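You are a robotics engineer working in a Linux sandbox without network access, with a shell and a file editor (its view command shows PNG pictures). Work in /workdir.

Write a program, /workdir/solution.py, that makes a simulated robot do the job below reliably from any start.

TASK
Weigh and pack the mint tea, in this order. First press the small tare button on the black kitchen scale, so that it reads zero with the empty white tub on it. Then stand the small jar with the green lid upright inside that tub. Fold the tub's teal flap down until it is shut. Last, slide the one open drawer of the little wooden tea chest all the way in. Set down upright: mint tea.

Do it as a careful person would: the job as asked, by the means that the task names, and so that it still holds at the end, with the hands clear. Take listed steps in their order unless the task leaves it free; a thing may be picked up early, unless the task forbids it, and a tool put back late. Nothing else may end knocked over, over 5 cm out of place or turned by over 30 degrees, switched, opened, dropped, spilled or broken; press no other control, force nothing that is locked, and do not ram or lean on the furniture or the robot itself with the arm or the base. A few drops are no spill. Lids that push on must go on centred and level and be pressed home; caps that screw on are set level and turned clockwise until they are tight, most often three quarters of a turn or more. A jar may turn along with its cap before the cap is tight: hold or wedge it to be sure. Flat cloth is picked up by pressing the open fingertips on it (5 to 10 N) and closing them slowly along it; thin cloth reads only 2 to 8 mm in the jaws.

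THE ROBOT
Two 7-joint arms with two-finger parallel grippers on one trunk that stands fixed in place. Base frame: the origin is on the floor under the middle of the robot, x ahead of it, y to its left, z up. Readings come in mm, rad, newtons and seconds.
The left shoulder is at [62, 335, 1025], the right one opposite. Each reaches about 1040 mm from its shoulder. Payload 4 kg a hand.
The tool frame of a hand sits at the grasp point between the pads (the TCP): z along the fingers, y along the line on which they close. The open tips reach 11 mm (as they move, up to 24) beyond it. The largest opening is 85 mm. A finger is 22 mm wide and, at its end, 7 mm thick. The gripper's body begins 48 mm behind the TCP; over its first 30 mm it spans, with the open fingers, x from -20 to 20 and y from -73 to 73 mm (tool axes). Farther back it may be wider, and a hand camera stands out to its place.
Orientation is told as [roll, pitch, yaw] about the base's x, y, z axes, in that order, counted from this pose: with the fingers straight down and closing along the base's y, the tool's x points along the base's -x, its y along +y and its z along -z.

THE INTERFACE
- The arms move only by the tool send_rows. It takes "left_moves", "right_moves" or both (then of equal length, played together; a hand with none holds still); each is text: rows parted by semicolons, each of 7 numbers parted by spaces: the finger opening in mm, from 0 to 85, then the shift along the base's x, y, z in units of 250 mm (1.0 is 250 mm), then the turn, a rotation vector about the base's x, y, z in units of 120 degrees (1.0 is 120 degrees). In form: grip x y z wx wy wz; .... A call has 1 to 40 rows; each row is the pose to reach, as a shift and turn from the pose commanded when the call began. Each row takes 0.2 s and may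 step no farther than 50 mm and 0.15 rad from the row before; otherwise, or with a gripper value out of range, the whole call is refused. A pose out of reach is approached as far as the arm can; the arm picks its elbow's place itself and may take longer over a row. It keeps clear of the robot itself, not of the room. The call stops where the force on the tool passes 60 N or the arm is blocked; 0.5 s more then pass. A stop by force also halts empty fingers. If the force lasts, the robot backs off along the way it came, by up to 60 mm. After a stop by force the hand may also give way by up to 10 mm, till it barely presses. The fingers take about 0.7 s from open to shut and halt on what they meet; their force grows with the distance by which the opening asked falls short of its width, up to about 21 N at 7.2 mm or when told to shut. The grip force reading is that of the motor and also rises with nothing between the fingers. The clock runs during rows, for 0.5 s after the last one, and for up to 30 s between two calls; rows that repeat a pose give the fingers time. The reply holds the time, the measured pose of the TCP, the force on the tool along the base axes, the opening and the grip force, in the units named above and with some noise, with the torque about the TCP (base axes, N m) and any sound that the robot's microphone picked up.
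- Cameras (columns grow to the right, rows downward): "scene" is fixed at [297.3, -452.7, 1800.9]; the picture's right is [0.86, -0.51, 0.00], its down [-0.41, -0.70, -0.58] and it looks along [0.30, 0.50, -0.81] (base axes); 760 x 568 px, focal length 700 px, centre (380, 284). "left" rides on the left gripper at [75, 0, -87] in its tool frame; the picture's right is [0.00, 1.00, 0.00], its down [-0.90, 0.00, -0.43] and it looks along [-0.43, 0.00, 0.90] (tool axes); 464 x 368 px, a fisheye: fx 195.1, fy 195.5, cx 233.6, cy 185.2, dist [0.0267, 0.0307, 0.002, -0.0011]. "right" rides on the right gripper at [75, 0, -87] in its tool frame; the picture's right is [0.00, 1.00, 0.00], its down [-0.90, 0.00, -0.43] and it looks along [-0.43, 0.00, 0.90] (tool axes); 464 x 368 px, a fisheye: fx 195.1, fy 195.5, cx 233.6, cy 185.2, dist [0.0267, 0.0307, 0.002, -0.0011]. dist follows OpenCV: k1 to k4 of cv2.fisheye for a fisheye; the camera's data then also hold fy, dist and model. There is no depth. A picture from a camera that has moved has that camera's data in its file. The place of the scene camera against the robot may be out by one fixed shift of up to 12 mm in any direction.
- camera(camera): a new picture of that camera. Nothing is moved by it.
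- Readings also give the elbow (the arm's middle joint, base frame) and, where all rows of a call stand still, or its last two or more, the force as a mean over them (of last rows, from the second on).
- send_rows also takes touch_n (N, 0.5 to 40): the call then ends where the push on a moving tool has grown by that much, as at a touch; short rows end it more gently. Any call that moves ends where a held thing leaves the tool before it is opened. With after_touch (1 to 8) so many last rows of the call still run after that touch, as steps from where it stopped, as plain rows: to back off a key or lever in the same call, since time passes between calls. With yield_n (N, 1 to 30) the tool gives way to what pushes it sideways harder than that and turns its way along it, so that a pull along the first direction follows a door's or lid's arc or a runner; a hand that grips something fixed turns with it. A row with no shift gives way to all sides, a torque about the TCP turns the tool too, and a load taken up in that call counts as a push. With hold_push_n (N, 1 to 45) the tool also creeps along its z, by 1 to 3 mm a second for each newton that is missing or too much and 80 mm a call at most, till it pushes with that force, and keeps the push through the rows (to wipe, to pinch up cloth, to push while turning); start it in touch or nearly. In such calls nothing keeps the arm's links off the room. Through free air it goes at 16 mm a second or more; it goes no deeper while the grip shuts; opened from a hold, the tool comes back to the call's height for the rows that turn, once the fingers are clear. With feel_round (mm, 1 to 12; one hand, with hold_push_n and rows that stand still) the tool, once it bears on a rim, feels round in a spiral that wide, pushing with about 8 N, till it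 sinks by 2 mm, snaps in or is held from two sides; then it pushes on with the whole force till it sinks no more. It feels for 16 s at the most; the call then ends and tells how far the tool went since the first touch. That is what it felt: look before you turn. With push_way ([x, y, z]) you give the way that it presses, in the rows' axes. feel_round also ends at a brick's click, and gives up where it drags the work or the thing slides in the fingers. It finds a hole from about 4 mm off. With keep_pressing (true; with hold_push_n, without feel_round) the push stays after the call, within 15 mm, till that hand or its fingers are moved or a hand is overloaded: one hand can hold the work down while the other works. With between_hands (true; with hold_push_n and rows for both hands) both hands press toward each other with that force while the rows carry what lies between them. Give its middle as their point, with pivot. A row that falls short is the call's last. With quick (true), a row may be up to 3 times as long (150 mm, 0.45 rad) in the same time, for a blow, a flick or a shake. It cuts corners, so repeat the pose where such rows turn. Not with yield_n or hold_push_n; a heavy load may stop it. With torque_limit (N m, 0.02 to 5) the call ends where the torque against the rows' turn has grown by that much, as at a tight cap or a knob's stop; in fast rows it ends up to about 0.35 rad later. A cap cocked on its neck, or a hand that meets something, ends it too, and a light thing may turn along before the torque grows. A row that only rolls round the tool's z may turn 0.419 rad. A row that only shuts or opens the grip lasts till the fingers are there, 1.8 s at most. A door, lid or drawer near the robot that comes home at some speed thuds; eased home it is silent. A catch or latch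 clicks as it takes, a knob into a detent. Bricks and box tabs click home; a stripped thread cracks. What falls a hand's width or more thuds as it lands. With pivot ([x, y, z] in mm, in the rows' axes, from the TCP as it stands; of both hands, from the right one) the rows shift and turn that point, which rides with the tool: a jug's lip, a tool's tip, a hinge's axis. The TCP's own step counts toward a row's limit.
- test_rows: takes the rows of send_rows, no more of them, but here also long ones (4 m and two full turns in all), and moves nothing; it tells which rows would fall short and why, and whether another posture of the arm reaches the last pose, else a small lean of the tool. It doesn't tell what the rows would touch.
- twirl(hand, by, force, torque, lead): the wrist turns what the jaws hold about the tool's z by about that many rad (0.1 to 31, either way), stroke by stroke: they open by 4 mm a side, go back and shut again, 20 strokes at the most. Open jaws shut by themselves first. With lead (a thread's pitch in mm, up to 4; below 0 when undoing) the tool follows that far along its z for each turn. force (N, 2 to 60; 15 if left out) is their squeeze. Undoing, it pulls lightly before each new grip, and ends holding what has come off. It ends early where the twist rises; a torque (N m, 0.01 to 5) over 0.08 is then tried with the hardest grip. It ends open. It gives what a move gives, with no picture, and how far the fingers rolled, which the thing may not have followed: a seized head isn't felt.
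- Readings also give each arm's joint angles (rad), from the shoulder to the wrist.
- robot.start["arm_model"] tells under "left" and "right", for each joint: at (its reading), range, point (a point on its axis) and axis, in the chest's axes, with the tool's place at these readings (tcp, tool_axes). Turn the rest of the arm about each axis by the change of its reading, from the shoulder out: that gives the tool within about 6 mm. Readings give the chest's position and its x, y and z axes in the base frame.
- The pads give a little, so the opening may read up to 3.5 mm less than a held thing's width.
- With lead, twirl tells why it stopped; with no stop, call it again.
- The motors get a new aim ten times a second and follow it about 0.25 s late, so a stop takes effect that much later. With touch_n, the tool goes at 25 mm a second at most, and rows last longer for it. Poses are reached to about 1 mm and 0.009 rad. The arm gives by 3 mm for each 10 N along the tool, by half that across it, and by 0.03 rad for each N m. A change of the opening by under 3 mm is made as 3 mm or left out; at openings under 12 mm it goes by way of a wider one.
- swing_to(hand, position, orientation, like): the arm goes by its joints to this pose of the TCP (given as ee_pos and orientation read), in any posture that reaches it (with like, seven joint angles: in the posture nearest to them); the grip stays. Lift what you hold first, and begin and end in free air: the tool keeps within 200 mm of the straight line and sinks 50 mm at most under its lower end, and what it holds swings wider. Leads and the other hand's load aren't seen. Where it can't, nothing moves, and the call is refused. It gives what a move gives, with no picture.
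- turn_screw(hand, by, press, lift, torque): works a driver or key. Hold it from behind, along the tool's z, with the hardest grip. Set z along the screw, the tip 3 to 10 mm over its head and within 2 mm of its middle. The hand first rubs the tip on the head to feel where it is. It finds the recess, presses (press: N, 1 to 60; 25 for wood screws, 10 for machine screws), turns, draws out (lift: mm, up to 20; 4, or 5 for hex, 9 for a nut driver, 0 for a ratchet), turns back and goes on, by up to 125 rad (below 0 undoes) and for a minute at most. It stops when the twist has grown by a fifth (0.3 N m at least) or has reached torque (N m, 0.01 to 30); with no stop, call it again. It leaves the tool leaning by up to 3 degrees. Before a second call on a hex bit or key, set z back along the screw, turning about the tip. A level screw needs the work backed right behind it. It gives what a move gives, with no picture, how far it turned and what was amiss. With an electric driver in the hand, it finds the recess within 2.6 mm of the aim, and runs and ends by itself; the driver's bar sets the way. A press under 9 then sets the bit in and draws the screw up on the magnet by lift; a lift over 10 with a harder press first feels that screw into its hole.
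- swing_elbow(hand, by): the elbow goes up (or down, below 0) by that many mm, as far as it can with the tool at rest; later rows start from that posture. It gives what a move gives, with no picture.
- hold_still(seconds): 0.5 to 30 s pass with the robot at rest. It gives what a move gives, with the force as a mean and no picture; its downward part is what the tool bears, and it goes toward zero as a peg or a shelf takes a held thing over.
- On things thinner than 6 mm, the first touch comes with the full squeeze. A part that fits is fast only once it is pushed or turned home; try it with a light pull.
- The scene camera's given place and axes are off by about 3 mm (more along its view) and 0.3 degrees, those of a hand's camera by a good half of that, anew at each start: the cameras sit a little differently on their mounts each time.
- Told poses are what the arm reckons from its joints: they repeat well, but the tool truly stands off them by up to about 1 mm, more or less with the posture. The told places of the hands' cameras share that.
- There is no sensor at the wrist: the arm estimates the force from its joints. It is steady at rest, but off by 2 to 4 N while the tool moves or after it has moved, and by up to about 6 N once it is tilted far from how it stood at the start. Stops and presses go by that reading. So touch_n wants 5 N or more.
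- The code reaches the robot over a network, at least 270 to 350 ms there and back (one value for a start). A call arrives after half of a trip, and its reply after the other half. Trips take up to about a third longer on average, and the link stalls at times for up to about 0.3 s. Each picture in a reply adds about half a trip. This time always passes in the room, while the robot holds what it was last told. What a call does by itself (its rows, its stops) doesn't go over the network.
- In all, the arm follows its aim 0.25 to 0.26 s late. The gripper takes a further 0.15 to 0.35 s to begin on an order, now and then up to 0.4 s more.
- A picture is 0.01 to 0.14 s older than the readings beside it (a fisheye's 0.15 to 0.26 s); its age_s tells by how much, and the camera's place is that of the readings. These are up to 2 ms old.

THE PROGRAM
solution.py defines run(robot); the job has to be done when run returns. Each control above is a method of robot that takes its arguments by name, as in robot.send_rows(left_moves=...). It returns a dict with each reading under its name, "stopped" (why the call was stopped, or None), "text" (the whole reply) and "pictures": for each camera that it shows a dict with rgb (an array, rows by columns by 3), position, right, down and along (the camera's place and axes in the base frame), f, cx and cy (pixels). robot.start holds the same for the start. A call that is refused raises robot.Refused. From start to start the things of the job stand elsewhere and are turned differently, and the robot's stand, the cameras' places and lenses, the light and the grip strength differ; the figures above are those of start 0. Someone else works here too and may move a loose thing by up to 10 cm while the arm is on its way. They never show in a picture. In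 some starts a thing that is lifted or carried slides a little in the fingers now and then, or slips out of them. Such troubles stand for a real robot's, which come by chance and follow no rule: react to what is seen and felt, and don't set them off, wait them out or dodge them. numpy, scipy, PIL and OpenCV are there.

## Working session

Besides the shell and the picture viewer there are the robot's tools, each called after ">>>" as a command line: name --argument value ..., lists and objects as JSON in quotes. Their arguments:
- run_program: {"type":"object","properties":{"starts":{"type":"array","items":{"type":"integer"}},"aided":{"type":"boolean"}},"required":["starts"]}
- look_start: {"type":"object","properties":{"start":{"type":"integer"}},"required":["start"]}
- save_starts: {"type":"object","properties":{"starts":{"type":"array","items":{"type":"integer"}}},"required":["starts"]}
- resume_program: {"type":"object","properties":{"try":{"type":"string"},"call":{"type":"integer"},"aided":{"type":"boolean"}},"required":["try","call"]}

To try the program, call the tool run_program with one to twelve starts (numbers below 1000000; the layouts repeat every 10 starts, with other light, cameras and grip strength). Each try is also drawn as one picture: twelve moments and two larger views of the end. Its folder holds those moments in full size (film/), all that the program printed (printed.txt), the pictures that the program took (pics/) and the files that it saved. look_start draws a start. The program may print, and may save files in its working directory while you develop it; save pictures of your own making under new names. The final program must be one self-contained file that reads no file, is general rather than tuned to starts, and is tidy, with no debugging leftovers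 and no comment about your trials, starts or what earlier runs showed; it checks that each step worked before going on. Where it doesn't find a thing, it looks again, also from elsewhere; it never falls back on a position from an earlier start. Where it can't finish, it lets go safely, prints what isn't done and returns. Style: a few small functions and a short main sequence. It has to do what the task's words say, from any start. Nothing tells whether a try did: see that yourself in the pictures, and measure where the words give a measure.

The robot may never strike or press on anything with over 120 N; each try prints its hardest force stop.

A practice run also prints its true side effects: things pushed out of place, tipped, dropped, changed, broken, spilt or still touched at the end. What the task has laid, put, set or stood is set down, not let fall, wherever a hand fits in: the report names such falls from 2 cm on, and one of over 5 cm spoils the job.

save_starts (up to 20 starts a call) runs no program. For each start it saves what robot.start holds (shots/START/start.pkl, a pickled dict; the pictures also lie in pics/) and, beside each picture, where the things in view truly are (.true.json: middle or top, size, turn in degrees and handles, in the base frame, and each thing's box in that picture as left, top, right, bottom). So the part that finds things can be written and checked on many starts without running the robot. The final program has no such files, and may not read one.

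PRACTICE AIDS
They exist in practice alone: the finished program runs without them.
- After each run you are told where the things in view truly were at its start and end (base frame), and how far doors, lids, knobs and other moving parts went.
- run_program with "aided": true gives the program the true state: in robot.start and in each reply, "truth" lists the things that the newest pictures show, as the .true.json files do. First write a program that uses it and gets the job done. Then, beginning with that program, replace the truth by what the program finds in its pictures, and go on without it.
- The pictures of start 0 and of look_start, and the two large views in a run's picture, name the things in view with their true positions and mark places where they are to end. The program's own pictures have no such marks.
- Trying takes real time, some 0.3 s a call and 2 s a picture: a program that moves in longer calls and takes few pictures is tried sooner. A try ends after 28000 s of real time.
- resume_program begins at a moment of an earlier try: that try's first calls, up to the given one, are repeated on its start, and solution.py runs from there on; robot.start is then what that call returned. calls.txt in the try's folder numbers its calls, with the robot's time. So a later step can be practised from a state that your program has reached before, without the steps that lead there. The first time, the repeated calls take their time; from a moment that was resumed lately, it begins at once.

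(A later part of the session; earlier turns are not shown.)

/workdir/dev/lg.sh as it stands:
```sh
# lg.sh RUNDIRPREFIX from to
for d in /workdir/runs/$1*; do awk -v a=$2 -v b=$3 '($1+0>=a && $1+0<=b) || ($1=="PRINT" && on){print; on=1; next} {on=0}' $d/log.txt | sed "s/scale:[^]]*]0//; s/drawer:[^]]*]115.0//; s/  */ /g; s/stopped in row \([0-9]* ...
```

>>> run_program --starts '[49,60,64,67]' --aided true

```text
start 49: the program ran to its end; ended at 132 s after 57 calls; force stops 0; side effects: tea jar tipped; picture: runs/041_start49/film.png
truly, at the start (base frame, mm): kitchen scale tare button middle [644.0, -162.0, 959.0], slid to -0.0 (shut 0.0, open 2.0); mint tea jar middle [561.0, 119.0, 966.0], turned 89.0 degrees; dummy keeper lid middle [748.0, -49.0, 1071.0], turned to 105.0 degrees (shut 0.0, open 105.0); mint tea drawer middle [896.0, 50.0, 972.0], slid to 115.0 (shut 0.0, open 115.0)
truly, at the end (base frame, mm): kitchen scale tare button middle [644.0, -162.0, 959.0], slid to -0.0 (shut 0.0, open 2.0); mint tea jar middle [773.0, -92.0, 985.0], turned 90.0 degrees; dummy keeper tub top [751.0, -107.0, 961.0], turned 0.0 degrees; dummy keeper lid middle [751.0, -54.0, 1072.0], turned to 99.4 degrees (shut 0.0, open 105.0); mint tea drawer middle [896.0, 50.0, 972.0], slid to 115.0 (shut 0.0, open 115.0); dummy keeper tub middle [751.0, -107.0, 988.0], turned 0.0 degrees; kitchen scale middle [730.0, -107.0, 949.0], turned -90.0 degrees; berry tea jar middle [1000.0, -52.0, 1062.0], turned -85.0 degrees; berry tea drawer middle [1011.0, -52.0, 1055.0], slid to 0.0 (shut 0.0, open 115.0); fennel tea jar middle [1000.0, 50.0, 1062.0], turned -105.0 degrees; used tea mug middle [950.0, -244.0, 986.0], turned -90.0 degrees;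 fennel tea drawer middle [1011.0, 50.0, 1055.0], slid to 0.0 (shut 0.0, open 115.0); camomile tea drawer middle [1011.0, -52.0, 972.0], slid to 0.0 (shut 0.0, open 115.0); alarm battery flap middle [1094.0, -210.0, 1220.0], turned to 0.0 degrees (shut 0.0, open 150.0); pine tea chest middle [1040.0, 50.0, 1027.0], turned -90.0 degrees; rooibos tea jar middle [1000.0, 152.0, 1062.0], turned -98.0 degrees
truly, parts that move: kitchen scale tare button slides from 0 (shut) to 2 (open) mm: -0 at the start, -0 to 1.3 on the way, -0 at the end; dummy keeper lid turns from 0 (shut) to 105 (open) degrees: 105 at the start, 99.4 to 105 on the way, 99.4 at the end; mint tea drawer slides from 0 (shut) to 115 (open) mm: 115 at the start, 115 to 115 on the way, 115 at the end; baby jar carousel turns from 0 (shut) to 360 (open) degrees: -0 at the start, -0 to -0 on the way, -0 at the end; berry tea drawer slides from 0 (shut) to 115 (open) mm: 0 at the start, 0 to 0 on the way, 0 at the end; fennel tea drawer slides from 0 (shut) to 115 (open) mm: 0 at the start, 0 to 0 on the way, 0 at the end; alarm battery flap turns from 0 (shut) to 150 (open) degrees: 0 at the start, 0 to 0 on the way, 0 at the end; camomile tea drawer slides from 0 (shut) to 115 (open) mm: 0 at the start, 0 to 0 on the way, 0 at the end
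pack_jar: the fingers met something on their way down
pack_jar: the jar is not in the fingers
pack_jar: neither hand can get at the fallen jar
pack_jar: neither hand can get at the fallen jar
[True, True, False]

start 60: the program ran to its end; ended at 169 s after 63 calls; force stops 0; side effects: cotton tub is still touched; tea jar was dropped, not set down; picture: runs/041_start60/film.png
truly, at the start (base frame, mm): kitchen scale tare button middle [489.0, -235.0, 959.0], slid to -0.0 (shut 0.0, open 2.0); mint tea jar middle [662.0, 151.0, 966.0], turned -62.0 degrees; dummy keeper tub top [593.0, -180.0, 961.0], turned 0.0 degrees; dummy keeper lid middle [593.0, -122.0, 1071.0], turned to 105.0 degrees (shut 0.0, open 105.0); mint tea drawer middle [846.0, 50.0, 972.0], slid to 115.0 (shut 0.0, open 115.0); dummy keeper tub middle [593.0, -180.0, 988.0], turned 0.0 degrees; kitchen scale middle [575.0, -180.0, 949.0], turned -90.0 degrees
truly, at the end (base frame, mm): kitchen scale tare button middle [489.0, -235.0, 959.0], slid to -0.0 (shut 0.0, open 2.0); mint tea jar middle [604.0, -167.0, 988.0], turned -2.0 degrees; dummy keeper tub top [597.0, -178.0, 961.0], turned 1.0 degrees; dummy keeper lid middle [595.0, -123.0, 1071.0], turned to 101.6 degrees (shut 0.0, open 105.0); mint tea drawer middle [846.0, 50.0, 972.0], slid to 115.0 (shut 0.0, open 115.0); dummy keeper tub middle [597.0, -178.0, 988.0], turned 1.0 degrees; kitchen scale middle [575.0, -180.0, 949.0], turned -90.0 degrees; used tea mug middle [795.0, -317.0, 986.0], turned -90.0 degrees; used beaker middle [795.0, -450.0, 985.0], turned -90.0 degrees; berry tea jar middle [950.0, -52.0, 1062.0], turned -85.0 degrees; berry tea drawer middle [961.0, -52.0, 1055.0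], slid to 0.0 (shut 0.0, open 115.0); camomile tea drawer middle [961.0, -52.0, 972.0], slid to 0.0 (shut 0.0, open 115.0); fennel tea jar middle [950.0, 50.0, 1062.0], turned -105.0 degrees; fennel tea drawer middle [961.0, 50.0, 1055.0], slid to 0.0 (shut 0.0, open 115.0)
truly, parts that move: kitchen scale tare button slides from 0 (shut) to 2 (open) mm: -0 at the start, -0 to 1 on the way, -0 at the end; dummy keeper lid turns from 0 (shut) to 105 (open) degrees: 105 at the start, 101.6 to 105 on the way, 101.6 at the end; mint tea drawer slides from 0 (shut) to 115 (open) mm: 115 at the start, 115 to 115 on the way, 115 at the end; baby jar carousel turns from 0 (shut) to 360 (open) degrees: -0 at the start, -0 to -0 on the way, -0 at the end; fennel tea drawer slides from 0 (shut) to 115 (open) mm: 0 at the start, 0 to 0 on the way, 0 at the end; rooibos tea drawer slides from 0 (shut) to 115 (open) mm: 0 at the start, 0 to 0 on the way, 0 at the end; berry tea drawer slides from 0 (shut) to 115 (open) mm: 0 at the start, 0 to 0 on the way, 0 at the end; vegetable top drawer slides from 0 (shut) to 420 (open) mm: 0 at the start, 0 to 0 on the way, 0 at the end
pack_jar: the jar is not in the fingers
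pack_jar: the fingers met something on their way down
pack_jar: the fingers met something on their way down
pack_jar: the fingers met something on their way down
[True, True, False]

start 64: the program ran to its end; ended at 96 s after 40 calls; force stops 0; side effects: tea jar was dropped, not set down; picture: runs/041_start64/film.png
truly, at the start (base frame, mm): kitchen scale tare button middle [594.0, -225.0, 959.0], slid to -0.0 (shut 0.0, open 2.0); mint tea jar middle [767.0, 48.0, 966.0], turned 138.0 degrees; dummy keeper tub top [698.0, -170.0, 961.0], turned 0.0 degrees; dummy keeper lid middle [698.0, -112.0, 1071.0], turned to 105.0 degrees (shut 0.0, open 105.0); mint tea drawer middle [846.0, 100.0, 972.0], slid to 115.0 (shut 0.0, open 115.0)
truly, at the end (base frame, mm): kitchen scale tare button middle [594.0, -225.0, 959.0], slid to -0.0 (shut 0.0, open 2.0); mint tea jar middle [682.0, -164.0, 988.0], turned -177.0 degrees; dummy keeper tub top [698.0, -170.0, 961.0], turned 0.0 degrees; dummy keeper lid middle [698.0, -113.0, 1071.0], turned to 103.0 degrees (shut 0.0, open 105.0); mint tea drawer middle [846.0, 100.0, 972.0], slid to 115.0 (shut 0.0, open 115.0); dummy keeper tub middle [698.0, -170.0, 988.0], turned 0.0 degrees; kitchen scale middle [680.0, -170.0, 949.0], turned -90.0 degrees; used tea mug middle [900.0, -307.0, 986.0], turned -90.0 degrees; berry tea jar middle [950.0, -2.0, 1062.0], turned -85.0 degrees; alarm battery flap middle [1044.0, -160.0, 1220.0], turned to 0.0 degrees (shut 0.0, open 150.0); berry tea drawer middle [961.0, -2.0, 1055.0], slid to 0.0 (shut 0.0, open 115.0); camomile tea jar middle [950.0, -2.0, 979.0], turned -88.0 degrees; camomile tea drawer middle [961.0, -2.0, 972.0], slid to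 0.0 (shut 0.0, open 115.0); fennel tea jar middle [950.0, 100.0, 1062.0], turned -105.0 degrees; used beaker middle [900.0, -440.0, 985.0], turned -90.0 degrees; fennel tea drawer middle [961.0, 100.0, 1055.0], slid to 0.0 (shut 0.0, open 115.0)
truly, parts that move: kitchen scale tare button slides from 0 (shut) to 2 (open) mm: -0 at the start, -0 to 1.5 on the way, -0 at the end; dummy keeper lid turns from 0 (shut) to 105 (open) degrees: 105 at the start, 103 to 105 on the way, 103 at the end; mint tea drawer slides from 0 (shut) to 115 (open) mm: 115 at the start, 115 to 115 on the way, 115 at the end; baby jar carousel turns from 0 (shut) to 360 (open) degrees: -0 at the start, -0 to -0 on the way, -0 at the end; alarm battery flap turns from 0 (shut) to 150 (open) degrees: 0 at the start, 0 to 0 on the way, 0 at the end; berry tea drawer slides from 0 (shut) to 115 (open) mm: 0 at the start, 0 to 0 on the way, 0 at the end; camomile tea drawer slides from 0 (shut) to 115 (open) mm: 0 at the start, 0 to 0 on the way, 0 at the end; fennel tea drawer slides from 0 (shut) to 115 (open) mm: 0 at the start, 0 to 0 on the way, 0 at the end
pack_jar: the jar is not in the fingers
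[True, True, True]

start 67: the program ran to its end; ended at 120 s after 49 calls; force stops 0; side effects: none; picture: runs/041_start67/film.png
truly, at the start (base frame, mm): kitchen scale tare button middle [511.0, -185.0, 959.0], slid to -0.0 (shut 0.0, open 2.0); mint tea jar middle [714.0, 127.0, 966.0], turned -178.0 degrees; dummy keeper lid middle [615.0, -72.0, 1071.0], turned to 105.0 degrees (shut 0.0, open 105.0); mint tea drawer middle [846.0, 100.0, 972.0], slid to 115.0 (shut 0.0, open 115.0); dummy keeper tub middle [615.0, -130.0, 988.0], turned 0.0 degrees; kitchen scale middle [597.0, -130.0, 949.0], turned -90.0 degrees
truly, at the end (base frame, mm): kitchen scale tare button middle [511.0, -185.0, 959.0], slid to -0.0 (shut 0.0, open 2.0); mint tea jar middle [598.0, -116.0, 988.0], turned -119.0 degrees; dummy keeper tub top [614.0, -129.0, 961.0], turned 0.0 degrees; dummy keeper lid middle [614.0, -71.0, 1071.0], turned to 104.8 degrees (shut 0.0, open 105.0); mint tea drawer middle [846.0, 100.0, 972.0], slid to 115.0 (shut 0.0, open 115.0); dummy keeper tub middle [614.0, -129.0, 988.0], turned 0.0 degrees; kitchen scale middle [597.0, -130.0, 949.0], turned -90.0 degrees; used tea mug middle [817.0, -267.0, 986.0], turned -90.0 degrees; berry tea jar middle [950.0, -2.0, 1062.0], turned -85.0 degrees; berry tea drawer middle [961.0, -2.0, 1055.0], slid to 0.0 (shut 0.0, open 115.0); used beaker middle [817.0, -400.0, 985.0], turned -90.0 degrees; mango baby food middle [716.0, 366.0, 995.0], turned -18.0 degrees; camomile tea jar middle [950.0, -2.0, 979.0], turned -88.0 degrees; fennel tea jar middle [950.0, 100.0, 1062.0], turned -105.0 degrees; alarm battery flap middle [1044.0, -160.0, 1220.0], turned to 0.0 degrees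 (shut 0.0, open 150.0); baby jar carousel middle [740.0, 440.0, 969.0], turned to -0.0 degrees (shut 0.0, open 360.0)
truly, parts that move: kitchen scale tare button slides from 0 (shut) to 2 (open) mm: -0 at the start, -0 to 1.6 on the way, -0 at the end; dummy keeper lid turns from 0 (shut) to 105 (open) degrees: 105 at the start, 104.8 to 105 on the way, 104.8 at the end; mint tea drawer slides from 0 (shut) to 115 (open) mm: 115 at the start, 115 to 115 on the way, 115 at the end; baby jar carousel turns from 0 (shut) to 360 (open) degrees: -0 at the start, -0 to -0 on the way, -0 at the end; fennel tea drawer slides from 0 (shut) to 115 (open) mm: 0 at the start, 0 to 0 on the way, 0 at the end; berry tea drawer slides from 0 (shut) to 115 (open) mm: 0 at the start, 0 to 0 on the way, 0 at the end; rooibos tea drawer slides from 0 (shut) to 115 (open) mm: 0 at the start, 0 to 0 on the way, 0 at the end; breakfast tea drawer slides from 0 (shut) to 115 (open) mm: 0 at the start, 0 to 0 on the way, 0 at the end
pack_jar: the jar is not where it was
pack_jar: the jar is not in the fingers
[True, True, True]
```

```bash
cd /workdir/dev; f() { bash lg.sh $1 $2 $3 230 | sed 's/ M [-0-9.]*//; s/ q .*//; s/<shift_jar//; s/lid:.*//' | grep -v tub_views; echo; }; f 041_start49 24 45; f 041_start60 33 63
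```

```text
24 PIC 9 right look_down<see_jar jar:[561,119,966]0 
25 66.7 tr<take_jar<into_tub r [561.9,118.1,1063.6] h-0 t25 F [-0.3,0.7,-1.2] g 68.2
26 PIC 10 right aim_at_jar<take_jar<into_tub jar:[561,119,966]0 
27 68.9 move<take_jar<into_tub r [561.7,117.1,1026.4] h0 t25 F [0.8,0.9,-1.2] g 68.2
28 71.3 feel<take_jar<into_tub r [560.3,118.2,1005.6] h0 t25 F [-1.7,0.8,-1.2] g 68.2 ["touch7]
PRINT pack_jar: the fingers met something on their way down
32 81.1 tr<look_down<see_jar r [561.2,117.5,1204.1] h21 t32 F [-0.5,0.7,-1.5] g 85.0
33 PIC 12 right look_down<see_jar jar:[581,60,966]0 
34 88.7 tr<take_jar<into_tub r [581.5,57.2,1063.5] h-0 t25 F [-0.5,1.3,-1.3] g 68.2
35 PIC 13 right aim_at_jar<take_jar<into_tub jar:[581,60,966]0 
36 90.9 move<take_jar<into_tub r [581.3,58.6,1026.2] h0 t25 F [-0.8,1.9,-1.2] g 68.2
37 93.2 feel<take_jar<into_tub r [582.1,58.7,992.4] h0 t25 F [-0.2,1.0,-2.2] g 68.2
38 PIC 14 right aim_at_jar<take_jar<into_tub jar:[581,60,966]0 
39 95.8 set_grip<take_jar<into_tub r [581.9,58.4,992.7] h-0 t25 F [-0.9,1.1,-1.1] g 47.9
40 102.9 carry<into_tub r [727.7,-114.1,1092.4] h70 t25 F [-0.1,0.9,-1.0] g 47.9
41 PIC 15 right into_tub jar:[728,-114,1064]1 
PRINT INJECT
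42 106.9 carry<into_tub r [727.9,-113.5,1091.9] h70 t25 F [0.1,0.3,-0.9] g 0.0
43 108.7 wait<check_hold<carry<into_tub r [727.9,-113.5,1091.9] h70 t25 F [0.1,0.3,-0.9] g 0.0
PRINT pack_jar: the jar is not in the fingers

33 PIC 12 right into_tub jar:[595,-181,1065]0 
PRINT INJECT
34 88.9 carry<into_tub r [595.1,-179.9,1093.6] h80 t25 F [-0.9,3.0,-0.9] g 0.0
35 90.7 wait<check_hold<carry<into_tub r [595.1,-179.9,1093.6] h80 t25 F [-0.8,3.0,-0.9] g 0.0
PRINT pack_jar: the jar is not in the fingers
39 101.1 tr<look_down<see_jar r [595.2,-180.1,1205.1] h8 t32 F [-0.7,1.9,0.0] g 84.9
40 PIC 14 right look_down<see_jar jar:[601,-168,988]0 
41 111.9 tr<take_jar<into_tub r [602.9,-167.2,1086.2] h100 t25 F [-0.1,3.4,-0.9] g 67.9
42 PIC 15 right aim_at_jar<take_jar<into_tub jar:[601,-168,988]0 
43 114.1 move<take_jar<into_tub r [601.4,-166.2,1049.7] h100 t25 F [-0.5,2.5,0.3] g 67.9
44 116.3 feel<take_jar<into_tub r [601.1,-166.0,1029.9] h100 t25 F [-1.3,1.8,-0.3] g 67.9 ["touch7]
PRINT pack_jar: the fingers met something on their way down
48 127.7 tr<look_down<see_jar r [600.5,-165.6,1204.5] h8 t32 F [-0.7,1.5,-0.4] g 84.9
49 PIC 17 right look_down<see_jar jar:[601,-168,988]0 
50 137.7 tr<take_jar<into_tub r [603.1,-167.5,1085.4] h100 t40 F [-1.4,4.6,-1.1] g 67.9
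51 PIC 18 right aim_at_jar<take_jar<into_tub jar:[601,-168,988]0 
52 139.6 move<take_jar<into_tub r [601.3,-166.9,1050.0] h100 t40 F [-1.3,4.9,-1.3] g 67.9
53 142.0 feel<take_jar<into_tub r [601.9,-166.3,1029.7] h100 t40 F [-1.0,2.9,-2.2] g 67.9 ["touch7]
PRINT pack_jar: the fingers met something on their way down
57 153.4 tr<look_down<see_jar r [602.0,-166.3,1204.6] h8 t32 F [0.0,1.8,1.4] g 84.9
58 PIC 20 right look_down<see_jar jar:[603,-168,988]0 
59 164.1 tr<take_jar<into_tub r [604.1,-167.3,1085.9] h100 t25 F [-0.1,3.1,-1.3] g 67.9
60 PIC 21 right aim_at_jar<take_jar<into_tub jar:[603,-168,988]0 
61 166.1 move<take_jar<into_tub r [603.0,-167.0,1050.1] h100 t25 F [-1.4,1.5,-1.9] g 67.9
62 168.3 feel<take_jar<into_tub r [603.2,-166.6,1030.4] h100 t25 F [-1.0,3.6,-0.2] g 67.9 ["touch7]
PRINT pack_jar: the fingers met something on their way down
PRINT [True,True,False]
```

```bash
cd /workdir/dev; ls; wc -l part_vision.py part_job.py; cat build.sh
```

```text
a.py
b.py
build.sh
common.py
ev.sh
flsum.py
lg.sh
lib1.py
main.py
main1.py
main_old.py
mont.py
old
old_job_v1.py
old_vision_v1.py
part_job.py
part_vision.py
sm.sh
spy.py
t1.py
t10.py
t11.py
t12.py
t13.py
t14.py
t15.py
t2.py
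t3.py
t4.py
t5.py
t6.py
t7.py
t8.py
t9.py
tr.py
vis.py
x_fl.py
x_flap.py
x_intub.py
x_lay.py
x_peek.py
x_slip.py
x_step.py
x_topple.py
  317 part_vision.py
  661 part_job.py
  978 total
cd /workdir/dev; cat part_vision.py part_job.py > main.py
case "$1" in final) cp main.py ../solution.py;; *) cat main.py spy.py $1 > ../solution.py;; esac
python -m py_compile ../solution.py; rm -rf ../__pycache__
```

```bash
cd /workdir/dev; cat part_job.py
```

```text
# ---------------------------------------------------------------- the arms


class Pose(namedtuple("Pose", "at heading tilt roll", defaults=[0])):
    """A hand's pose: its fingers lean from straight down by tilt, toward heading; roll lifts the left one."""

    @property
    def rotation(self):
        return turn("ZXY", [self.heading, self.roll, -self.tilt]) * turn("x", 180)

    def moved(self, by):
        return self._replace(at=self.at + by)

    def level(self, z):
        return self.moved((z - self.at[2]) * UP)

    def with_tip(self, tip):
        """The pose that has this point of the tool where this pose has its TCP."""
        return self.moved(-self.rotation.apply(tip))


def in_steps(poses, step):
    """Poses at most a step and a small turn apart, from the first of these through the others."""
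    way = []
    for a, b in zip(poses, poses[1:]):
        turned = np.abs(np.subtract(b[1:], a[1:])).sum()
        count = int(np.ceil(max(np.linalg.norm(b.at - a.at) / step, turned / 4.2) - 1e-6)) or 1
        way += [Pose(*(p + (q - p) * (k + 1) / count for p, q in zip(a, b))) for k in range(count)]
    return way


class Arm:
    def __init__(self, robot, side):
        self.robot, self.side, self.sign = robot, side, 1 if side == "left" else -1
        self.shoulder = np.add(robot.start["arm_model"][side]["point"][1], robot.start["chest position"])
        self.grip = WIDE
        self.clicked = False
        # Headings run on without wrapping, from how the wrist is wound, so that no turn meets its stop.
        at, wound = np.array(robot.start[f"{side}_ee_pos"]), np.degrees(robot.start[f"{side}_joint angles"][6])
        self.pose = Pose(at, bearing(at - self.shoulder) - self.sign * wound, 0)
        self.read(robot.start)

    def read(self, reply):
        self.gap = reply[f"{self.side}_finger_gap"]
        self.force = np.array(reply[f"{self.side}_wrist_force"])
        self.clicked |= "click" in reply["text"]
        rotation = Rotation.from_euler("xyz", reply[f"{self.side}_orientation"]) * turn("z", 180)
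        yaw, roll, pitch = rotation.as_euler("ZXY", degrees=True)
        heading = self.pose.heading + wrap(yaw - self.pose.heading)
        self.pose = Pose(np.array(reply[f"{self.side}_ee_pos"]), heading, -pitch, roll)

    def overreach(self, pose):
        """The level shift by which a pose lies beyond the arm's length or, with the elbow up, the wrist's bend."""
        fingers = pose.rotation.apply([0, 0, 1])
        wrist = pose.at - HAND * fingers - self.shoulder
        outward = unit(wrist * [1, 1, 0])
        too_long = max(wrist @ outward - np.sqrt(max(REACH**2 - wrist[2]**2, 0)), 0)
        out = wrist @ outward - too_long - np.arange(120)
        far = np.hypot(out, wrist[2])
        droop = np.arccos(np.clip((far**2 + FOREARM**2 - UPPER_ARM**2) / (2 * far * FOREARM), -1, 1))
        forearm = np.arctan2(wrist[2], out) - droop
        straight = np.cos(forearm) * (fingers @ outward) + np.sin(forearm) * fingers[2]
        return outward * (too_long + np.minimum(straight, np.cos(np.radians(BEND))).argmax())

    def reaches(self, pose):
        return abs(pose.heading) <= 120 and not self.overreach(pose).any()

    def up_to(self, z):
        """Poses that go straight to a height, then face forward, since the wrist cannot lean backward."""
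        above = self.pose.level(z)
        return above, above._replace(heading=np.clip(above.heading, -80, 80), tilt=max(above.tilt, 0))

    def way(self, poses, step):
        """Poses about a step apart and drawn within reach, from the first of these through the others."""
        drawn = [pose.moved(-self.overreach(pose)) for pose in in_steps(poses, step)]
        return in_steps([poses[0], *drawn], 1.5 * step)

    def send(self, *poses, step, grip=None, **options):
        """Move through the poses in rows of this length; tells whether the arm was stopped short."""
        self.grip = self.grip if grip is None else grip
        way = self.way([self.pose, *poses], step)
        for part in (way[first:first + 40] for first in range(0, len(way), 40)):
            rows = [[self.grip, *(pose.at - self.pose.at) / 250,
                     *(pose.rotation * self.pose.rotation.inv()).as_rotvec(degrees=True) / 120] for pose in part]
            text = "; ".join(" ".join(f"{value:.5f}" for value in row) for row in rows)
            reply = self.robot.send_rows(**{f"{self.side}_moves": text}, **options)
            self.read(reply)
            if reply["stopped"] or apart(self.pose.at, part[-1].at) > 20:
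                return True
        return False

    def move(self, *poses, step=30, grip=None):
        """Move through free air."""
        if self.send(*poses, step=step, grip=grip):
            raise Failed(f"the {self.side} arm was stopped on its way")

    def feel(self, pose, force=6, step=2):
        """Move slowly till the hand touches something; tells whether it did."""
        return self.send(pose, step=step, touch_n=force)

    def press(self, pose, most):
        """Press down near a pose, harder and harder till there is a click; tells whether there was one."""
        self.clicked = False
        if self.feel(pose.moved(-20 * UP)):
            for _ in range(25):
                if self.clicked or self.force[2] > most:
                    break
                self.send(self.pose.moved(-2 * UP), step=1)
        return self.clicked

        self.send(self.pose, step=1, grip=opening)

    def wait(self, seconds):
        self.read(self.robot.hold_still(seconds=seconds))

    def look(self):
        return photo(self.robot, self.side)


# ---------------------------------------------------------------- keeping clear


@lru_cache
def hand_points(gap):
    """Points all over the hand at this opening, in the tool's frame."""
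    tip, pad = np.sqrt(57.5**2 - (gap / 2 - 5.5)**2) - 33, gap / 2
    finger = [((-11, 11), (pad, pad + 7), (tip - 22, tip)),
              ((-11, 11), (pad, pad + 13), (tip - 38, tip - 22)),
              ((-19.5, 19.5), (pad + 2, pad + 14), (tip - 51, tip - 39)),
              ((-13.5, 13.5), (pad + 14, pad + 31), (tip - 57, tip - 43))]
    other_finger = [(x, np.negative(y), z) for x, y, z in finger]
    body = [((-20, 20), (-68, 68), (-90, -48)), ((-42, 42), (-42, 42), (-200, -80)),
            ((-66, -40), (-26, 26), (-127, -83))]
    cameras = [((55, 100), (-22, 22), (-120, -78)), ((40, 88), (-46, 46), (-180, -135))]
    return np.array([point for box in finger + other_finger + body + cameras
                     for point in product(*(np.linspace(a, b, min(6, 2 + int(abs(b - a) / 7))) for a, b in box))])


def clearance(points, boxes):
    """The least distance of the points from the boxes (frame, low corner, high corner); below 0 inside."""
    least = np.inf
    for frame, low, high in boxes:
        local = frame.local(points)
        outside = np.maximum(low - local, local - high)
        least = min(least, np.min(np.linalg.norm(np.maximum(outside, 0), axis=1) + np.minimum(outside.max(1), 0)))
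    return least


def tub_boxes(tub, flap_open=True):
    walls = [((-55, -42.5, 0), (-52, 42.5, 60)), ((52, -42.5, 0), (55, 42.5, 60)),
             ((-55, -42.5, 0), (55, -39.5, 60)), ((-55, 39.5, 0), (55, 42.5, 60))]
    flap = [((-56, 43, 60), (56, 55, 95)), ((-56, 51, 90), (56, 65, 130)), ((-56, 60, 125), (56, 73, 160))]
    return [(tub, *box) for box in (walls + flap if flap_open else [((-56, -55, 0), (56, 45, 65))])]


def chest_boxes(chest, knobs):
    boxes = [((-10, -158, 0), (190, 158, 185))]
    for colour, out in knobs.items():
        y, z = KNOBS[colour]
        if out > 10:
            boxes += [((-out - 9, y - 9, 0), (0, y + 9, z + 9)), ((-out + 10, y - 49, 0), (0, y + 49, z + 50))]
    return [(chest, *box) for box in boxes]


def clutter_boxes(picture, worktop, jar):
    """Room for the coloured jars and cups that stand round the jar."""
    return [(Frame(blob.middle, 0), (-28, -28, -60), (28, 28, 35)) for colour in ("orange", "purple", "yellow")
            for blob in picture.blobs(colour, worktop + 60, 35, 110) if 35 < apart(blob.middle, jar) < 300]


def swept(way, gap):
    """The points that the hand passes on a way, and those that a jar in it passes."""
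    ring = turn("z", np.arange(0, 360, 20)).apply([JAR_WIDTH / 2, 0, 0])
    jar = np.vstack([ring - depth * UP for depth in (15, 35, JAR_HEIGHT + 2)])
    return (np.vstack([pose.at + pose.rotation.apply(hand_points(gap)) for pose in way]),
            np.vstack([pose.at + jar for pose in way]))


def room_at(arm, pose, gap, boxes):
    """The hand's clearance on its way down to a pose and shut on the jar there; -inf out of reach."""
    if not arm.reaches(pose.moved(25 * UP)):
        return -np.inf
    way = [pose] + arm.way([pose, pose.moved(160 * UP)], 20)
    return clearance(np.vstack([swept(way, gap)[0], swept([pose], JAR_WIDTH)[0]]), boxes)


def plan_hold(arm, points, tilt, gap, boxes, enough, easiest=0):
    """The best pose at this tilt to take or leave the jar at one of the points, as (score, clearance, pose)."""
    plans = []
    for (rank, at), heading in product(enumerate(points), range(-120, 121, 10)):
        pose = Pose(at, heading, tilt)
        room = room_at(arm, pose, gap, boxes)
        plans.append((20 * min(room / enough, 1) - abs(heading - easiest) / 30 - 2 * rank, room, pose))
    return max(plans, key=lambda plan: plan[0])


def plan_carry(arm, take, leave, tub, boxes):
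    """Poses that bring the jar from over one pose to over another: as low as can be, round the flap or over it."""
    round_flap = tub.world([[-90, 145, 0], [-140, 85, 0], [-125, 0, 0]])
    lowest = tub.origin[2] + 135
    plans = []
    for rise, count in product((0, 30, 60, 90, 120), range(4)):
        bends = [take._replace(at=point) for point in round_flap[3 - count:]]
        poses = [pose.level(lowest + rise) for pose in (take, *bends, leave)]
        way = [pose for pose in arm.way([take, *poses, leave], 15) if pose.at[2] > lowest - 1]
        room = clearance(np.vstack(swept(way, JAR_WIDTH)), boxes)
        plans.append((min(room, 13) - rise / 25 - count / 4, poses))
    return max(plans, key=lambda plan: plan[0])[1]


def plan_transfer(arms, lid, goals, boxes, least_room=4):
    """The arm and the poses to take the jar with its lid at one point and leave it at a goal, or None.

    Both poses have the same tilt, so that the jar stays upright. A deep, upright grip is preferred.
    """
    plans = []
    for arm, tilt, depth in product(arms, range(20, 50, 5), (-2, 3)):
        take, take_room, take_pose = plan_hold(arm, [lid - depth * UP], tilt, READY, boxes, 18)
        if take_room > least_room:
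            leave, leave_room, leave_pose = plan_hold(arm, goals - depth * UP, tilt, LOOSE, boxes, 7)
            if leave_room > -1:
                plans.append((take + leave + depth / 2 - tilt / 8, arm, take_pose, leave_pose))
    return max(plans, key=lambda plan: plan[0])[1:] if plans else None


def fallen_hold(jar, side, tilt, rise=0):
    """A pose that grips the fallen jar, rise above its axis, with a heading that many degrees from its lid."""
    return Pose(jar.origin + rise * UP, wrap(jar.yaw + side), tilt).with_tip(PADS)


def righting_holds(arms, jar, boxes):
    """The grips (clearance, arm, pose) that lean in over the fallen jar's lid, so that a quarter turn rights it."""
    holds = [(arm, fallen_hold(jar, 180, tilt)) for arm, tilt in product(arms, (50, 55, 45))]
    holds = [(min(room_at(arm, pose, READY, boxes), 20), arm, pose) for arm, pose in holds]
    return sorted((hold for hold in holds if hold[0] > 5), key=lambda hold: -hold[0])


def plan_righting(arms, jar, spots, boxes):
    """The arm and the poses to take the fallen jar and stand it on one of the spots, or None."""
    for _, arm, take in righting_holds(arms, jar, boxes):
        points = spots + (JAR_HEIGHT / 2 + 8) * UP
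        _, room, leave = plan_hold(arm, points, take.tilt - 90, LOOSE, boxes, 20, np.copysign(120, take.heading))
        if room > 8:
            return arm, take, leave
    return None


def plan_turning(arms, jar, spots, boxes):
    """The arm and the poses to take the fallen jar and lay it on one of the spots, ready for righting, or None."""
    beds = [Frame(spot + JAR_WIDTH / 2 * UP, yaw) for spot, yaw in product(spots, range(105, 256, 25))]
    beds = [(holds[0][0] - abs(bed.yaw - 180) / 15, bed) for bed in beds if (holds := righting_holds(arms, bed, boxes))]
    grips = product(arms, product((0, 180, 90, 270), range(10, 60, 10), (0, 5, 10)))
    grips = [(room_at(arm, fallen_hold(jar, *grip), READY, boxes), arm, grip) for arm, grip in grips]
    for room, arm, grip in sorted(grips, key=lambda entry: entry[2][2] / 2 - min(entry[0], 12)):
        for _, bed in sorted(beds, key=lambda entry: -entry[0]) if room > 0.5 else []:
            if room_at(arm, fallen_hold(bed, *grip), READY, boxes) > 8:
                return arm, fallen_hold(jar, *grip), fallen_hold(bed, *grip)
    return None


def plan_push(arms, points, headings, tilts, boxes):
    """The arm, heading and tilt with which shut fingertips best reach all these points."""
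    hand = hand_points(0)
    hand = hand[hand[:, 2] < -20]
    plans = []
    for arm, (rank, heading), tilt in product(arms, enumerate(headings), tilts):
        poses = [Pose(point, wrap(heading), tilt).with_tip(FINGERTIP) for point in points]
        if all(arm.reaches(pose.moved(10 * UP)) for pose in poses):
            room = min(clearance(pose.at + pose.rotation.apply(hand), boxes) for pose in poses)
            far = apart(points[0], arm.shoulder)
            plans.append((min(room, 20) - tilt / 5 - rank / 2 - far / 200, arm, poses[0].heading, tilt))
    if not plans:
        raise Failed("it is out of reach")
    return max(plans, key=lambda plan: plan[0])[1:]


# ---------------------------------------------------------------- the job


class Job:
    """The two arms, where the things were last seen, and the steps. Each step may be tried anew."""

    def __init__(self, robot):
        self.robot = robot
        self.arms = self.left, self.right = Arm(robot, "left"), Arm(robot, "right")
        self.high = min(arm.pose.at[2] for arm in self.arms)
        self.tub = self.flap = self.display = self.chest = self.knobs = None
        self.jar = self.fallen = self.taken_at = None
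        self.placed = False  # whether the jar was set down where it is, rather than slipping from the fingers
        self.front = np.inf  # the least x at which the worktop has been seen to bear something

    @property
    def worktop(self):
        return self.tub.origin[2] - SCALE_HEIGHT

    def boxes(self):
        scale = (self.display, (-85, -24, -SCALE_HEIGHT), (85, 196, 0))
        return tub_boxes(self.tub) + chest_boxes(self.chest, self.knobs) + [scale]

    def in_tub(self, point):
        return np.all(abs(self.tub.local(point)[:2]) < [50, 38])

    def tub_goals(self):
        """Where the lid's top may end: in the tub's middle, or a little toward the hinge."""
< truncated lines 308-356 >
...ach from another place, in which the tub is found anew."""
        for offset in TUB_VIEWS:
            picture = self.look_down(self.tub.origin + offset)
            found = find_tub([picture], self.tub.origin[2], [self.tub.yaw], (FLAP_OPEN, 50, 0))
            if found:
                self.tub, self.flap = found
                self.display = find_display(picture, self.tub) or self.display
                yield picture
        raise Failed("the tub on the scale is not to be seen")

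    def green_spots(self, pictures):
        """Green patches of the jar's size, nearest to the work first."""
        work = (self.tub.origin + self.chest.origin) / 2 if self.jar is None else self.jar
        spots = [blob.middle for picture in pictures for blob in picture.blobs("green", self.worktop + 45, 32, 80)]
        return sorted((spot for spot in spots if apart(spot, work) < 550), key=lambda spot: apart(spot, work))

    def jar_spots(self):
        """Places to look for the jar: where it was, then wherever something green shows."""
        if self.jar is not None:
            yield self.jar
        for pictures in self.overviews():
            spots = self.green_spots(pictures)
            yield from [spot for k, spot in enumerate(spots) if all(apart(spot, s) > 70 for s in spots[:k])][:2]

    def see_jar(self):
        """Find the jar from above, standing or fallen; gives the boxes of what stands round it."""
        for spot in self.jar_spots():
            picture = self.look_down(spot)
            lid = find_lid(picture, self.standing_at(spot), 160)
            self.fallen = lid is None and find_fallen(picture, self.lying_at(spot), 160)
            if self.fallen:  # it may still be rolling, and is only known for sure from straight above
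                spot = self.fallen.origin
                picture = self.look_down(spot)
                lid = find_lid(picture, self.standing_at(spot), 60)
                self.fallen = lid is None and find_fallen(picture, self.lying_at(spot), 60)
            if self.fallen or lid is not None:
                self.jar = self.fallen.origin if self.fallen else self.standing_at(lid)
                self.front = min(self.front, self.jar[0])
                self.note_chest([picture])
                return self.boxes() + clutter_boxes(picture, self.worktop, self.jar)
        raise Failed("the jar is not to be seen")

    def note_chest(self, pictures):
        """Take the chest's place from pictures that show its open drawer or all its knobs; tells whether they do."""
        found = find_chest(pictures, self.worktop)
        if found and (len(found[1]) == len(KNOBS) or max(found[1].values()) > 2 * DRAWER_SHUT):
            self.chest, self.knobs = found
            return True
        return False

    def see_chest(self):
        """Find the chest anew from close by; gives the colour of the knob that stands out most."""
        for side, heading in ((20, -15), (100, -30), (-60, 0)):
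            self.travel(self.left, Pose(self.chest.world([-200, side, 140]), self.chest.yaw + heading, 52), grip=WIDE)
            if self.note_chest([self.left.look()]):
                return max(self.knobs, key=self.knobs.get)
        raise Failed("the chest's knobs are not to be seen")

    # Handling the jar

    def aim_at_jar(self, arm, pose, within):
        """Look at the jar again, and shift a pose that was to grip it by as much as it is off."""
        picture = arm.look()
        if self.fallen and (seen := find_fallen(picture, self.fallen.origin, within)):
            turned = wrap(seen.yaw - self.fallen.yaw)
            if abs(turned) < 20:
                pose = Pose(seen.world(self.fallen.local(pose.at)), pose.heading + turned, pose.tilt)
                self.jar, self.fallen = seen.origin, seen
                return pose
        elif not self.fallen and (lid := find_lid(picture, self.jar, within)) is not None:
            self.jar = self.standing_at(lid)
            return pose._replace(at=np.array([*lid[:2], pose.at[2]]))
        raise Failed("the jar is not where it was")

    def take_jar(self, arm, pose):
        """Grip the jar, looking again on the way down in case it has been moved."""
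        self.travel(arm, pose.moved(70 * UP), grip=READY)
        pose = self.aim_at_jar(arm, pose, 15)
        arm.move(pose.moved(35 * UP), step=12)
        if arm.feel(pose, force=8, step=5):
            raise Failed("the fingers met something on their way down")
        if not self.fallen:
            self.aim_at_jar(arm, pose, 8)
        self.taken_at, self.placed = (arm, pose), False
        arm.set_grip(0)
        self.check_hold(arm)

    def check_hold(self, arm):
        if arm.gap < JAR_WIDTH - 4:
            arm.wait(1)
        if arm.gap < 2 * LID_RADIUS - 6:
            self.jar, self.taken_at = arm.pose.at, None
            raise Failed("the jar is not in the fingers")

    def carry(self, arm, *poses):
        stopped = arm.send(*poses, step=20)
        self.check_hold(arm)
        if stopped:
            raise Failed("the arm was stopped with the jar in hand")

    def lower_jar(self, arm, pose):
        """Feel the jar down to a pose; tells whether it came to stand at about that height."""
        touched = arm.feel(pose.moved(25 * UP), step=5) or arm.feel(pose.moved(-12 * UP))
        self.check_hold(arm)
        return touched and arm.pose.at[2] < pose.at[2] + 25

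    def let_go(self, arm):
        self.jar, self.taken_at, self.placed = arm.pose.at, None, True
        arm.set_grip(max(LOOSE, arm.gap + 8))
        arm.move(arm.pose.moved(60 * UP), step=12)

    def set_down(self, arm, pose):
        """Carry the held jar to a pose on the worktop and leave it there."""
        self.carry(arm, *plan_carry(arm, arm.pose, pose, self.tub, self.boxes()), pose.moved(40 * UP))
        self.lower_jar(arm, pose)
        self.let_go(arm)

    def put_back(self):
        """Set a jar that is still in the hand down where it was taken from."""
        if self.taken_at:
            self.set_down(*self.taken_at)

    def shift_jar(self, arm, take, leave):
        self.take_jar(arm, take)
        self.set_down(arm, leave)

    def right_jar(self, boxes):
        """Stand the fallen jar up or, if it lies badly for that, first lay it with its lid toward the robot."""
        spots = self.free_spots(boxes)
        plan = plan_righting(self.arms, self.fallen, spots, boxes) or plan_turning(self.arms, self.fallen, spots, boxes)
        if not plan:
            raise Failed("neither hand can get at the fallen jar")
        self.shift_jar(*plan)

    def bring_nearer(self, boxes):
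        """Stand the jar on a free spot from where a hand can get it into the tub."""
        for spot in map(self.standing_at, self.free_spots(boxes)):
            plan = plan_transfer(self.arms, self.jar, spot[None], boxes)
            if plan and plan_transfer(self.arms, spot, self.tub_goals(), boxes):
                return self.shift_jar(*plan)
        raise Failed("neither hand can get at the jar")

    def into_tub(self, arm, take, leave, boxes):
        """Take the jar to the tub, aim by what the hand's camera shows there, and stand it inside."""
        way = plan_carry(arm, take, leave, self.tub, boxes)
        self.take_jar(arm, take)
        self.carry(arm, *way)
        picture = arm.look()
        found = find_tub([picture], self.tub.origin[2], [self.tub.yaw], [self.flap])
        if not found or apart(found[0].origin, self.tub.origin) > 15:
            raise Failed("the tub is not where it was")
        lid = find_lid(picture, arm.pose.at, 25)
        aim = found[0].origin - self.tub.origin - (0 if lid is None else lid - arm.pose.at)
        leave = leave.moved(aim * [1, 1, 0])
        self.carry(arm, leave.moved(68 * UP))
        if not self.lower_jar(arm, leave):
            raise Failed("the jar did not get down to the tub's floor")
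        self.let_go(arm)

    # Pushing things shut

    def fold_flap(self):
        """Push the flap over from behind, till it lies on its catch."""
        def behind(angle):
            return flap_points(self.tub, angle, [0, 84 if angle < 60 else 88, 9])

        start = behind(self.flap + 3) + turn("z", self.tub.yaw).apply([0, 22 * (self.flap > 80), 0])
        start[2] = max(start[2], behind(min(self.flap + 3, 90))[2])
        sweep = [start] + [behind(angle) for angle in np.linspace(min(self.flap, 100), 10, 16)]
        headings = [self.tub.yaw + along - side * np.cos(np.radians(along))
                    for side in (0, 15, -15, 30, -30) for along in (0, 180)]
        arm, *lean = plan_push(self.arms, [start + 30 * UP, sweep[-1]], headings, (50, 55),
                               chest_boxes(self.chest, self.knobs))
        sweep = [Pose(point, *lean).with_tip(FINGERTIP) for point in sweep]
        self.travel(arm, sweep[0].moved(35 * UP), grip=0)
        arm.move(*sweep, step=8)

    def latch_flap(self):
        """Press the flap home over the tub's wall, steeply, so that the tub stays put; tells whether it is home."""
        seat = flap_points(self.tub, 0, [0, 83, 1.5])
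        headings = [self.tub.yaw + along + side for side in (0, 15, -15, 30, -30) for along in (0, 180)]
        arm, *lean = plan_push(self.arms, [seat + 15 * UP], headings, range(5, 55, 2), chest_boxes(self.chest, self.knobs))
        seat = Pose(seat, *lean).with_tip(LOWER_EDGE)
        self.travel(arm, seat.moved(30 * UP), grip=0)
        caught = arm.press(seat, most=35) or abs(arm.pose.at[2] - seat.at[2]) < 4
        arm.move(arm.pose.moved(35 * UP), step=5)
        return caught

    def push_drawer(self, colour, force):
        """Push a drawer by its knob till it is felt to stop; tells whether it is seen to be shut."""
        def knob(out):
            return self.chest.world([-out - KNOB_FACE, *KNOBS[colour]])

        out = self.knobs[colour]
        headings = self.chest.yaw + np.array([0, -15, 15, -30, 30])
        arm, *lean = plan_push(self.arms, [knob(out + 25), knob(out / 2), knob(0)], headings, (50, 55, 60),
                               tub_boxes(self.tub, flap_open=False) + chest_boxes(self.chest, {}))
        start, near, home, back = (Pose(knob(x), *lean).with_tip(UPPER_EDGE) for x in (out + 25, 10, -8, 35))
        self.travel(arm, start, grip=0)
        arm.feel(near, force=20, step=5)
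        arm.feel(home, force, step=0.8)
        arm.move(back, step=10)
        arm.move(Pose(knob(100) + 70 * UP, *lean))
        found = find_chest([arm.look()], self.worktop)
        return found and found[1].get(colour, np.inf) < DRAWER_SHUT

    # The steps

    def survey(self):
        for pictures in self.overviews():
            found = find_tub(pictures, USUAL_WORKTOP, range(0, 360, 60), [FLAP_OPEN])
            if found:
                self.tub, self.high = found[0], found[0].origin[2] + HEADROOM
                above = self.look_down(self.tub.origin + TUB_VIEWS[0])
                found = find_tub([above, *pictures[:2]], self.tub.origin[2], [self.tub.yaw], [FLAP_OPEN])
            if found:
                self.tub, self.high = found[0], found[0].origin[2] + HEADROOM
                if self.note_chest([above, *pictures]):
                    self.jar = next(iter(self.green_spots([above, *pictures])), None)
                    return
        raise Failed("the tub or the chest is not to be seen")

    def tare(self):
        self.display = None
        next(picture for picture in self.tub_views() if self.display)
        button = self.display.world([BUTTON_FROM_DISPLAY, 0, BUTTON_HEIGHT])
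        arm, *lean = plan_push(self.arms, [button], (20, 0, 40, -20, 60), range(25, 50, 5), self.boxes())
        self.travel(arm, Pose(button + 70 * UP, *lean).with_tip(LOWER_EDGE), grip=WIDE)
        picture = arm.look()
        self.display = find_display(picture, self.tub)
        seen = self.display and find_button(picture, self.display)
        if seen is None or apart(seen, button) > 15:
            raise Failed("the tare button is not where it was")
        top = Pose(seen, *lean).with_tip(LOWER_EDGE)
        arm.move(top.moved(22 * UP), step=12, grip=0)
        if arm.press(top, most=25):  # the touch tells the heights more closely than the pictures did
            felt = (arm.pose.at[2] + BUTTON_TRAVEL - top.at[2]) * UP
            self.tub, self.chest = (Frame(origin + felt, yaw) for origin, yaw in (self.tub, self.chest))
            self.display = find_display(picture, self.tub) or self.display
        arm.move(arm.pose.moved(72 * UP))
        for _ in range(2):
            arm.wait(1.5)
            if reads_zero(arm.look(), self.display):
                return
        raise Failed("the scale does not read zero")

    def pack_jar(self):
        for _ in range(6):
            lid = find_lid(next(self.tub_views()), self.tub_goals()[0], 45)
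            if self.placed and lid is not None and self.in_tub(lid):
                return
            boxes = self.see_jar()
            if self.fallen:
                self.right_jar(boxes)
                continue
            inside = self.in_tub(self.jar)
            plan = plan_transfer(self.arms, self.jar, self.tub_goals(), boxes, 0.5 if inside else 4)
            if inside and (self.placed or not plan):
                return
            if plan:
                self.into_tub(*plan, boxes)
            else:
                self.bring_nearer(boxes)
        raise Failed("the jar does not stand in the tub")

    def shut_flap(self):
        next(self.tub_views())
        if self.flap > FLAP_DOWN:
            self.fold_flap()
            next(self.tub_views())
        caught = self.flap < FLAP_DOWN and self.latch_flap()
        next(self.tub_views())
        if self.flap > FLAP_DOWN or not caught:
            raise Failed("the flap has not caught")

    def shut_drawer(self):
        for force in (6, 10, 15):
            colour = self.see_chest()
            if self.knobs[colour] < DRAWER_SHUT or self.push_drawer(colour, force):
                return
        raise Failed("the drawer still stands out")

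    def withdraw(self):
        for arm in sorted(self.arms, key=lambda arm: arm.pose.at[2]):
            self.rest(arm)

    def attempt(self, step, tries):
        for _ in range(tries):
            try:
                self.put_back()
                step()
                return True
            except (Failed, self.robot.Refused) as trouble:
                print(f"{step.__name__}: {trouble}")
        return False


def run(robot):
    job = Job(robot)
    steps = [("find the things", job.survey, 2), ("tare the scale", job.tare, 4),
             ("stand the jar in the tub", job.pack_jar, 8), ("shut the flap", job.shut_flap, 3),
             ("shut the drawer", job.shut_drawer, 2)]
    while steps and job.attempt(*steps[0][1:]):
        steps.pop(0)
    job.attempt(job.withdraw, 3)
    print("Not done: " + ", ".join(step[0] for step in steps) if steps else "All done.")
```

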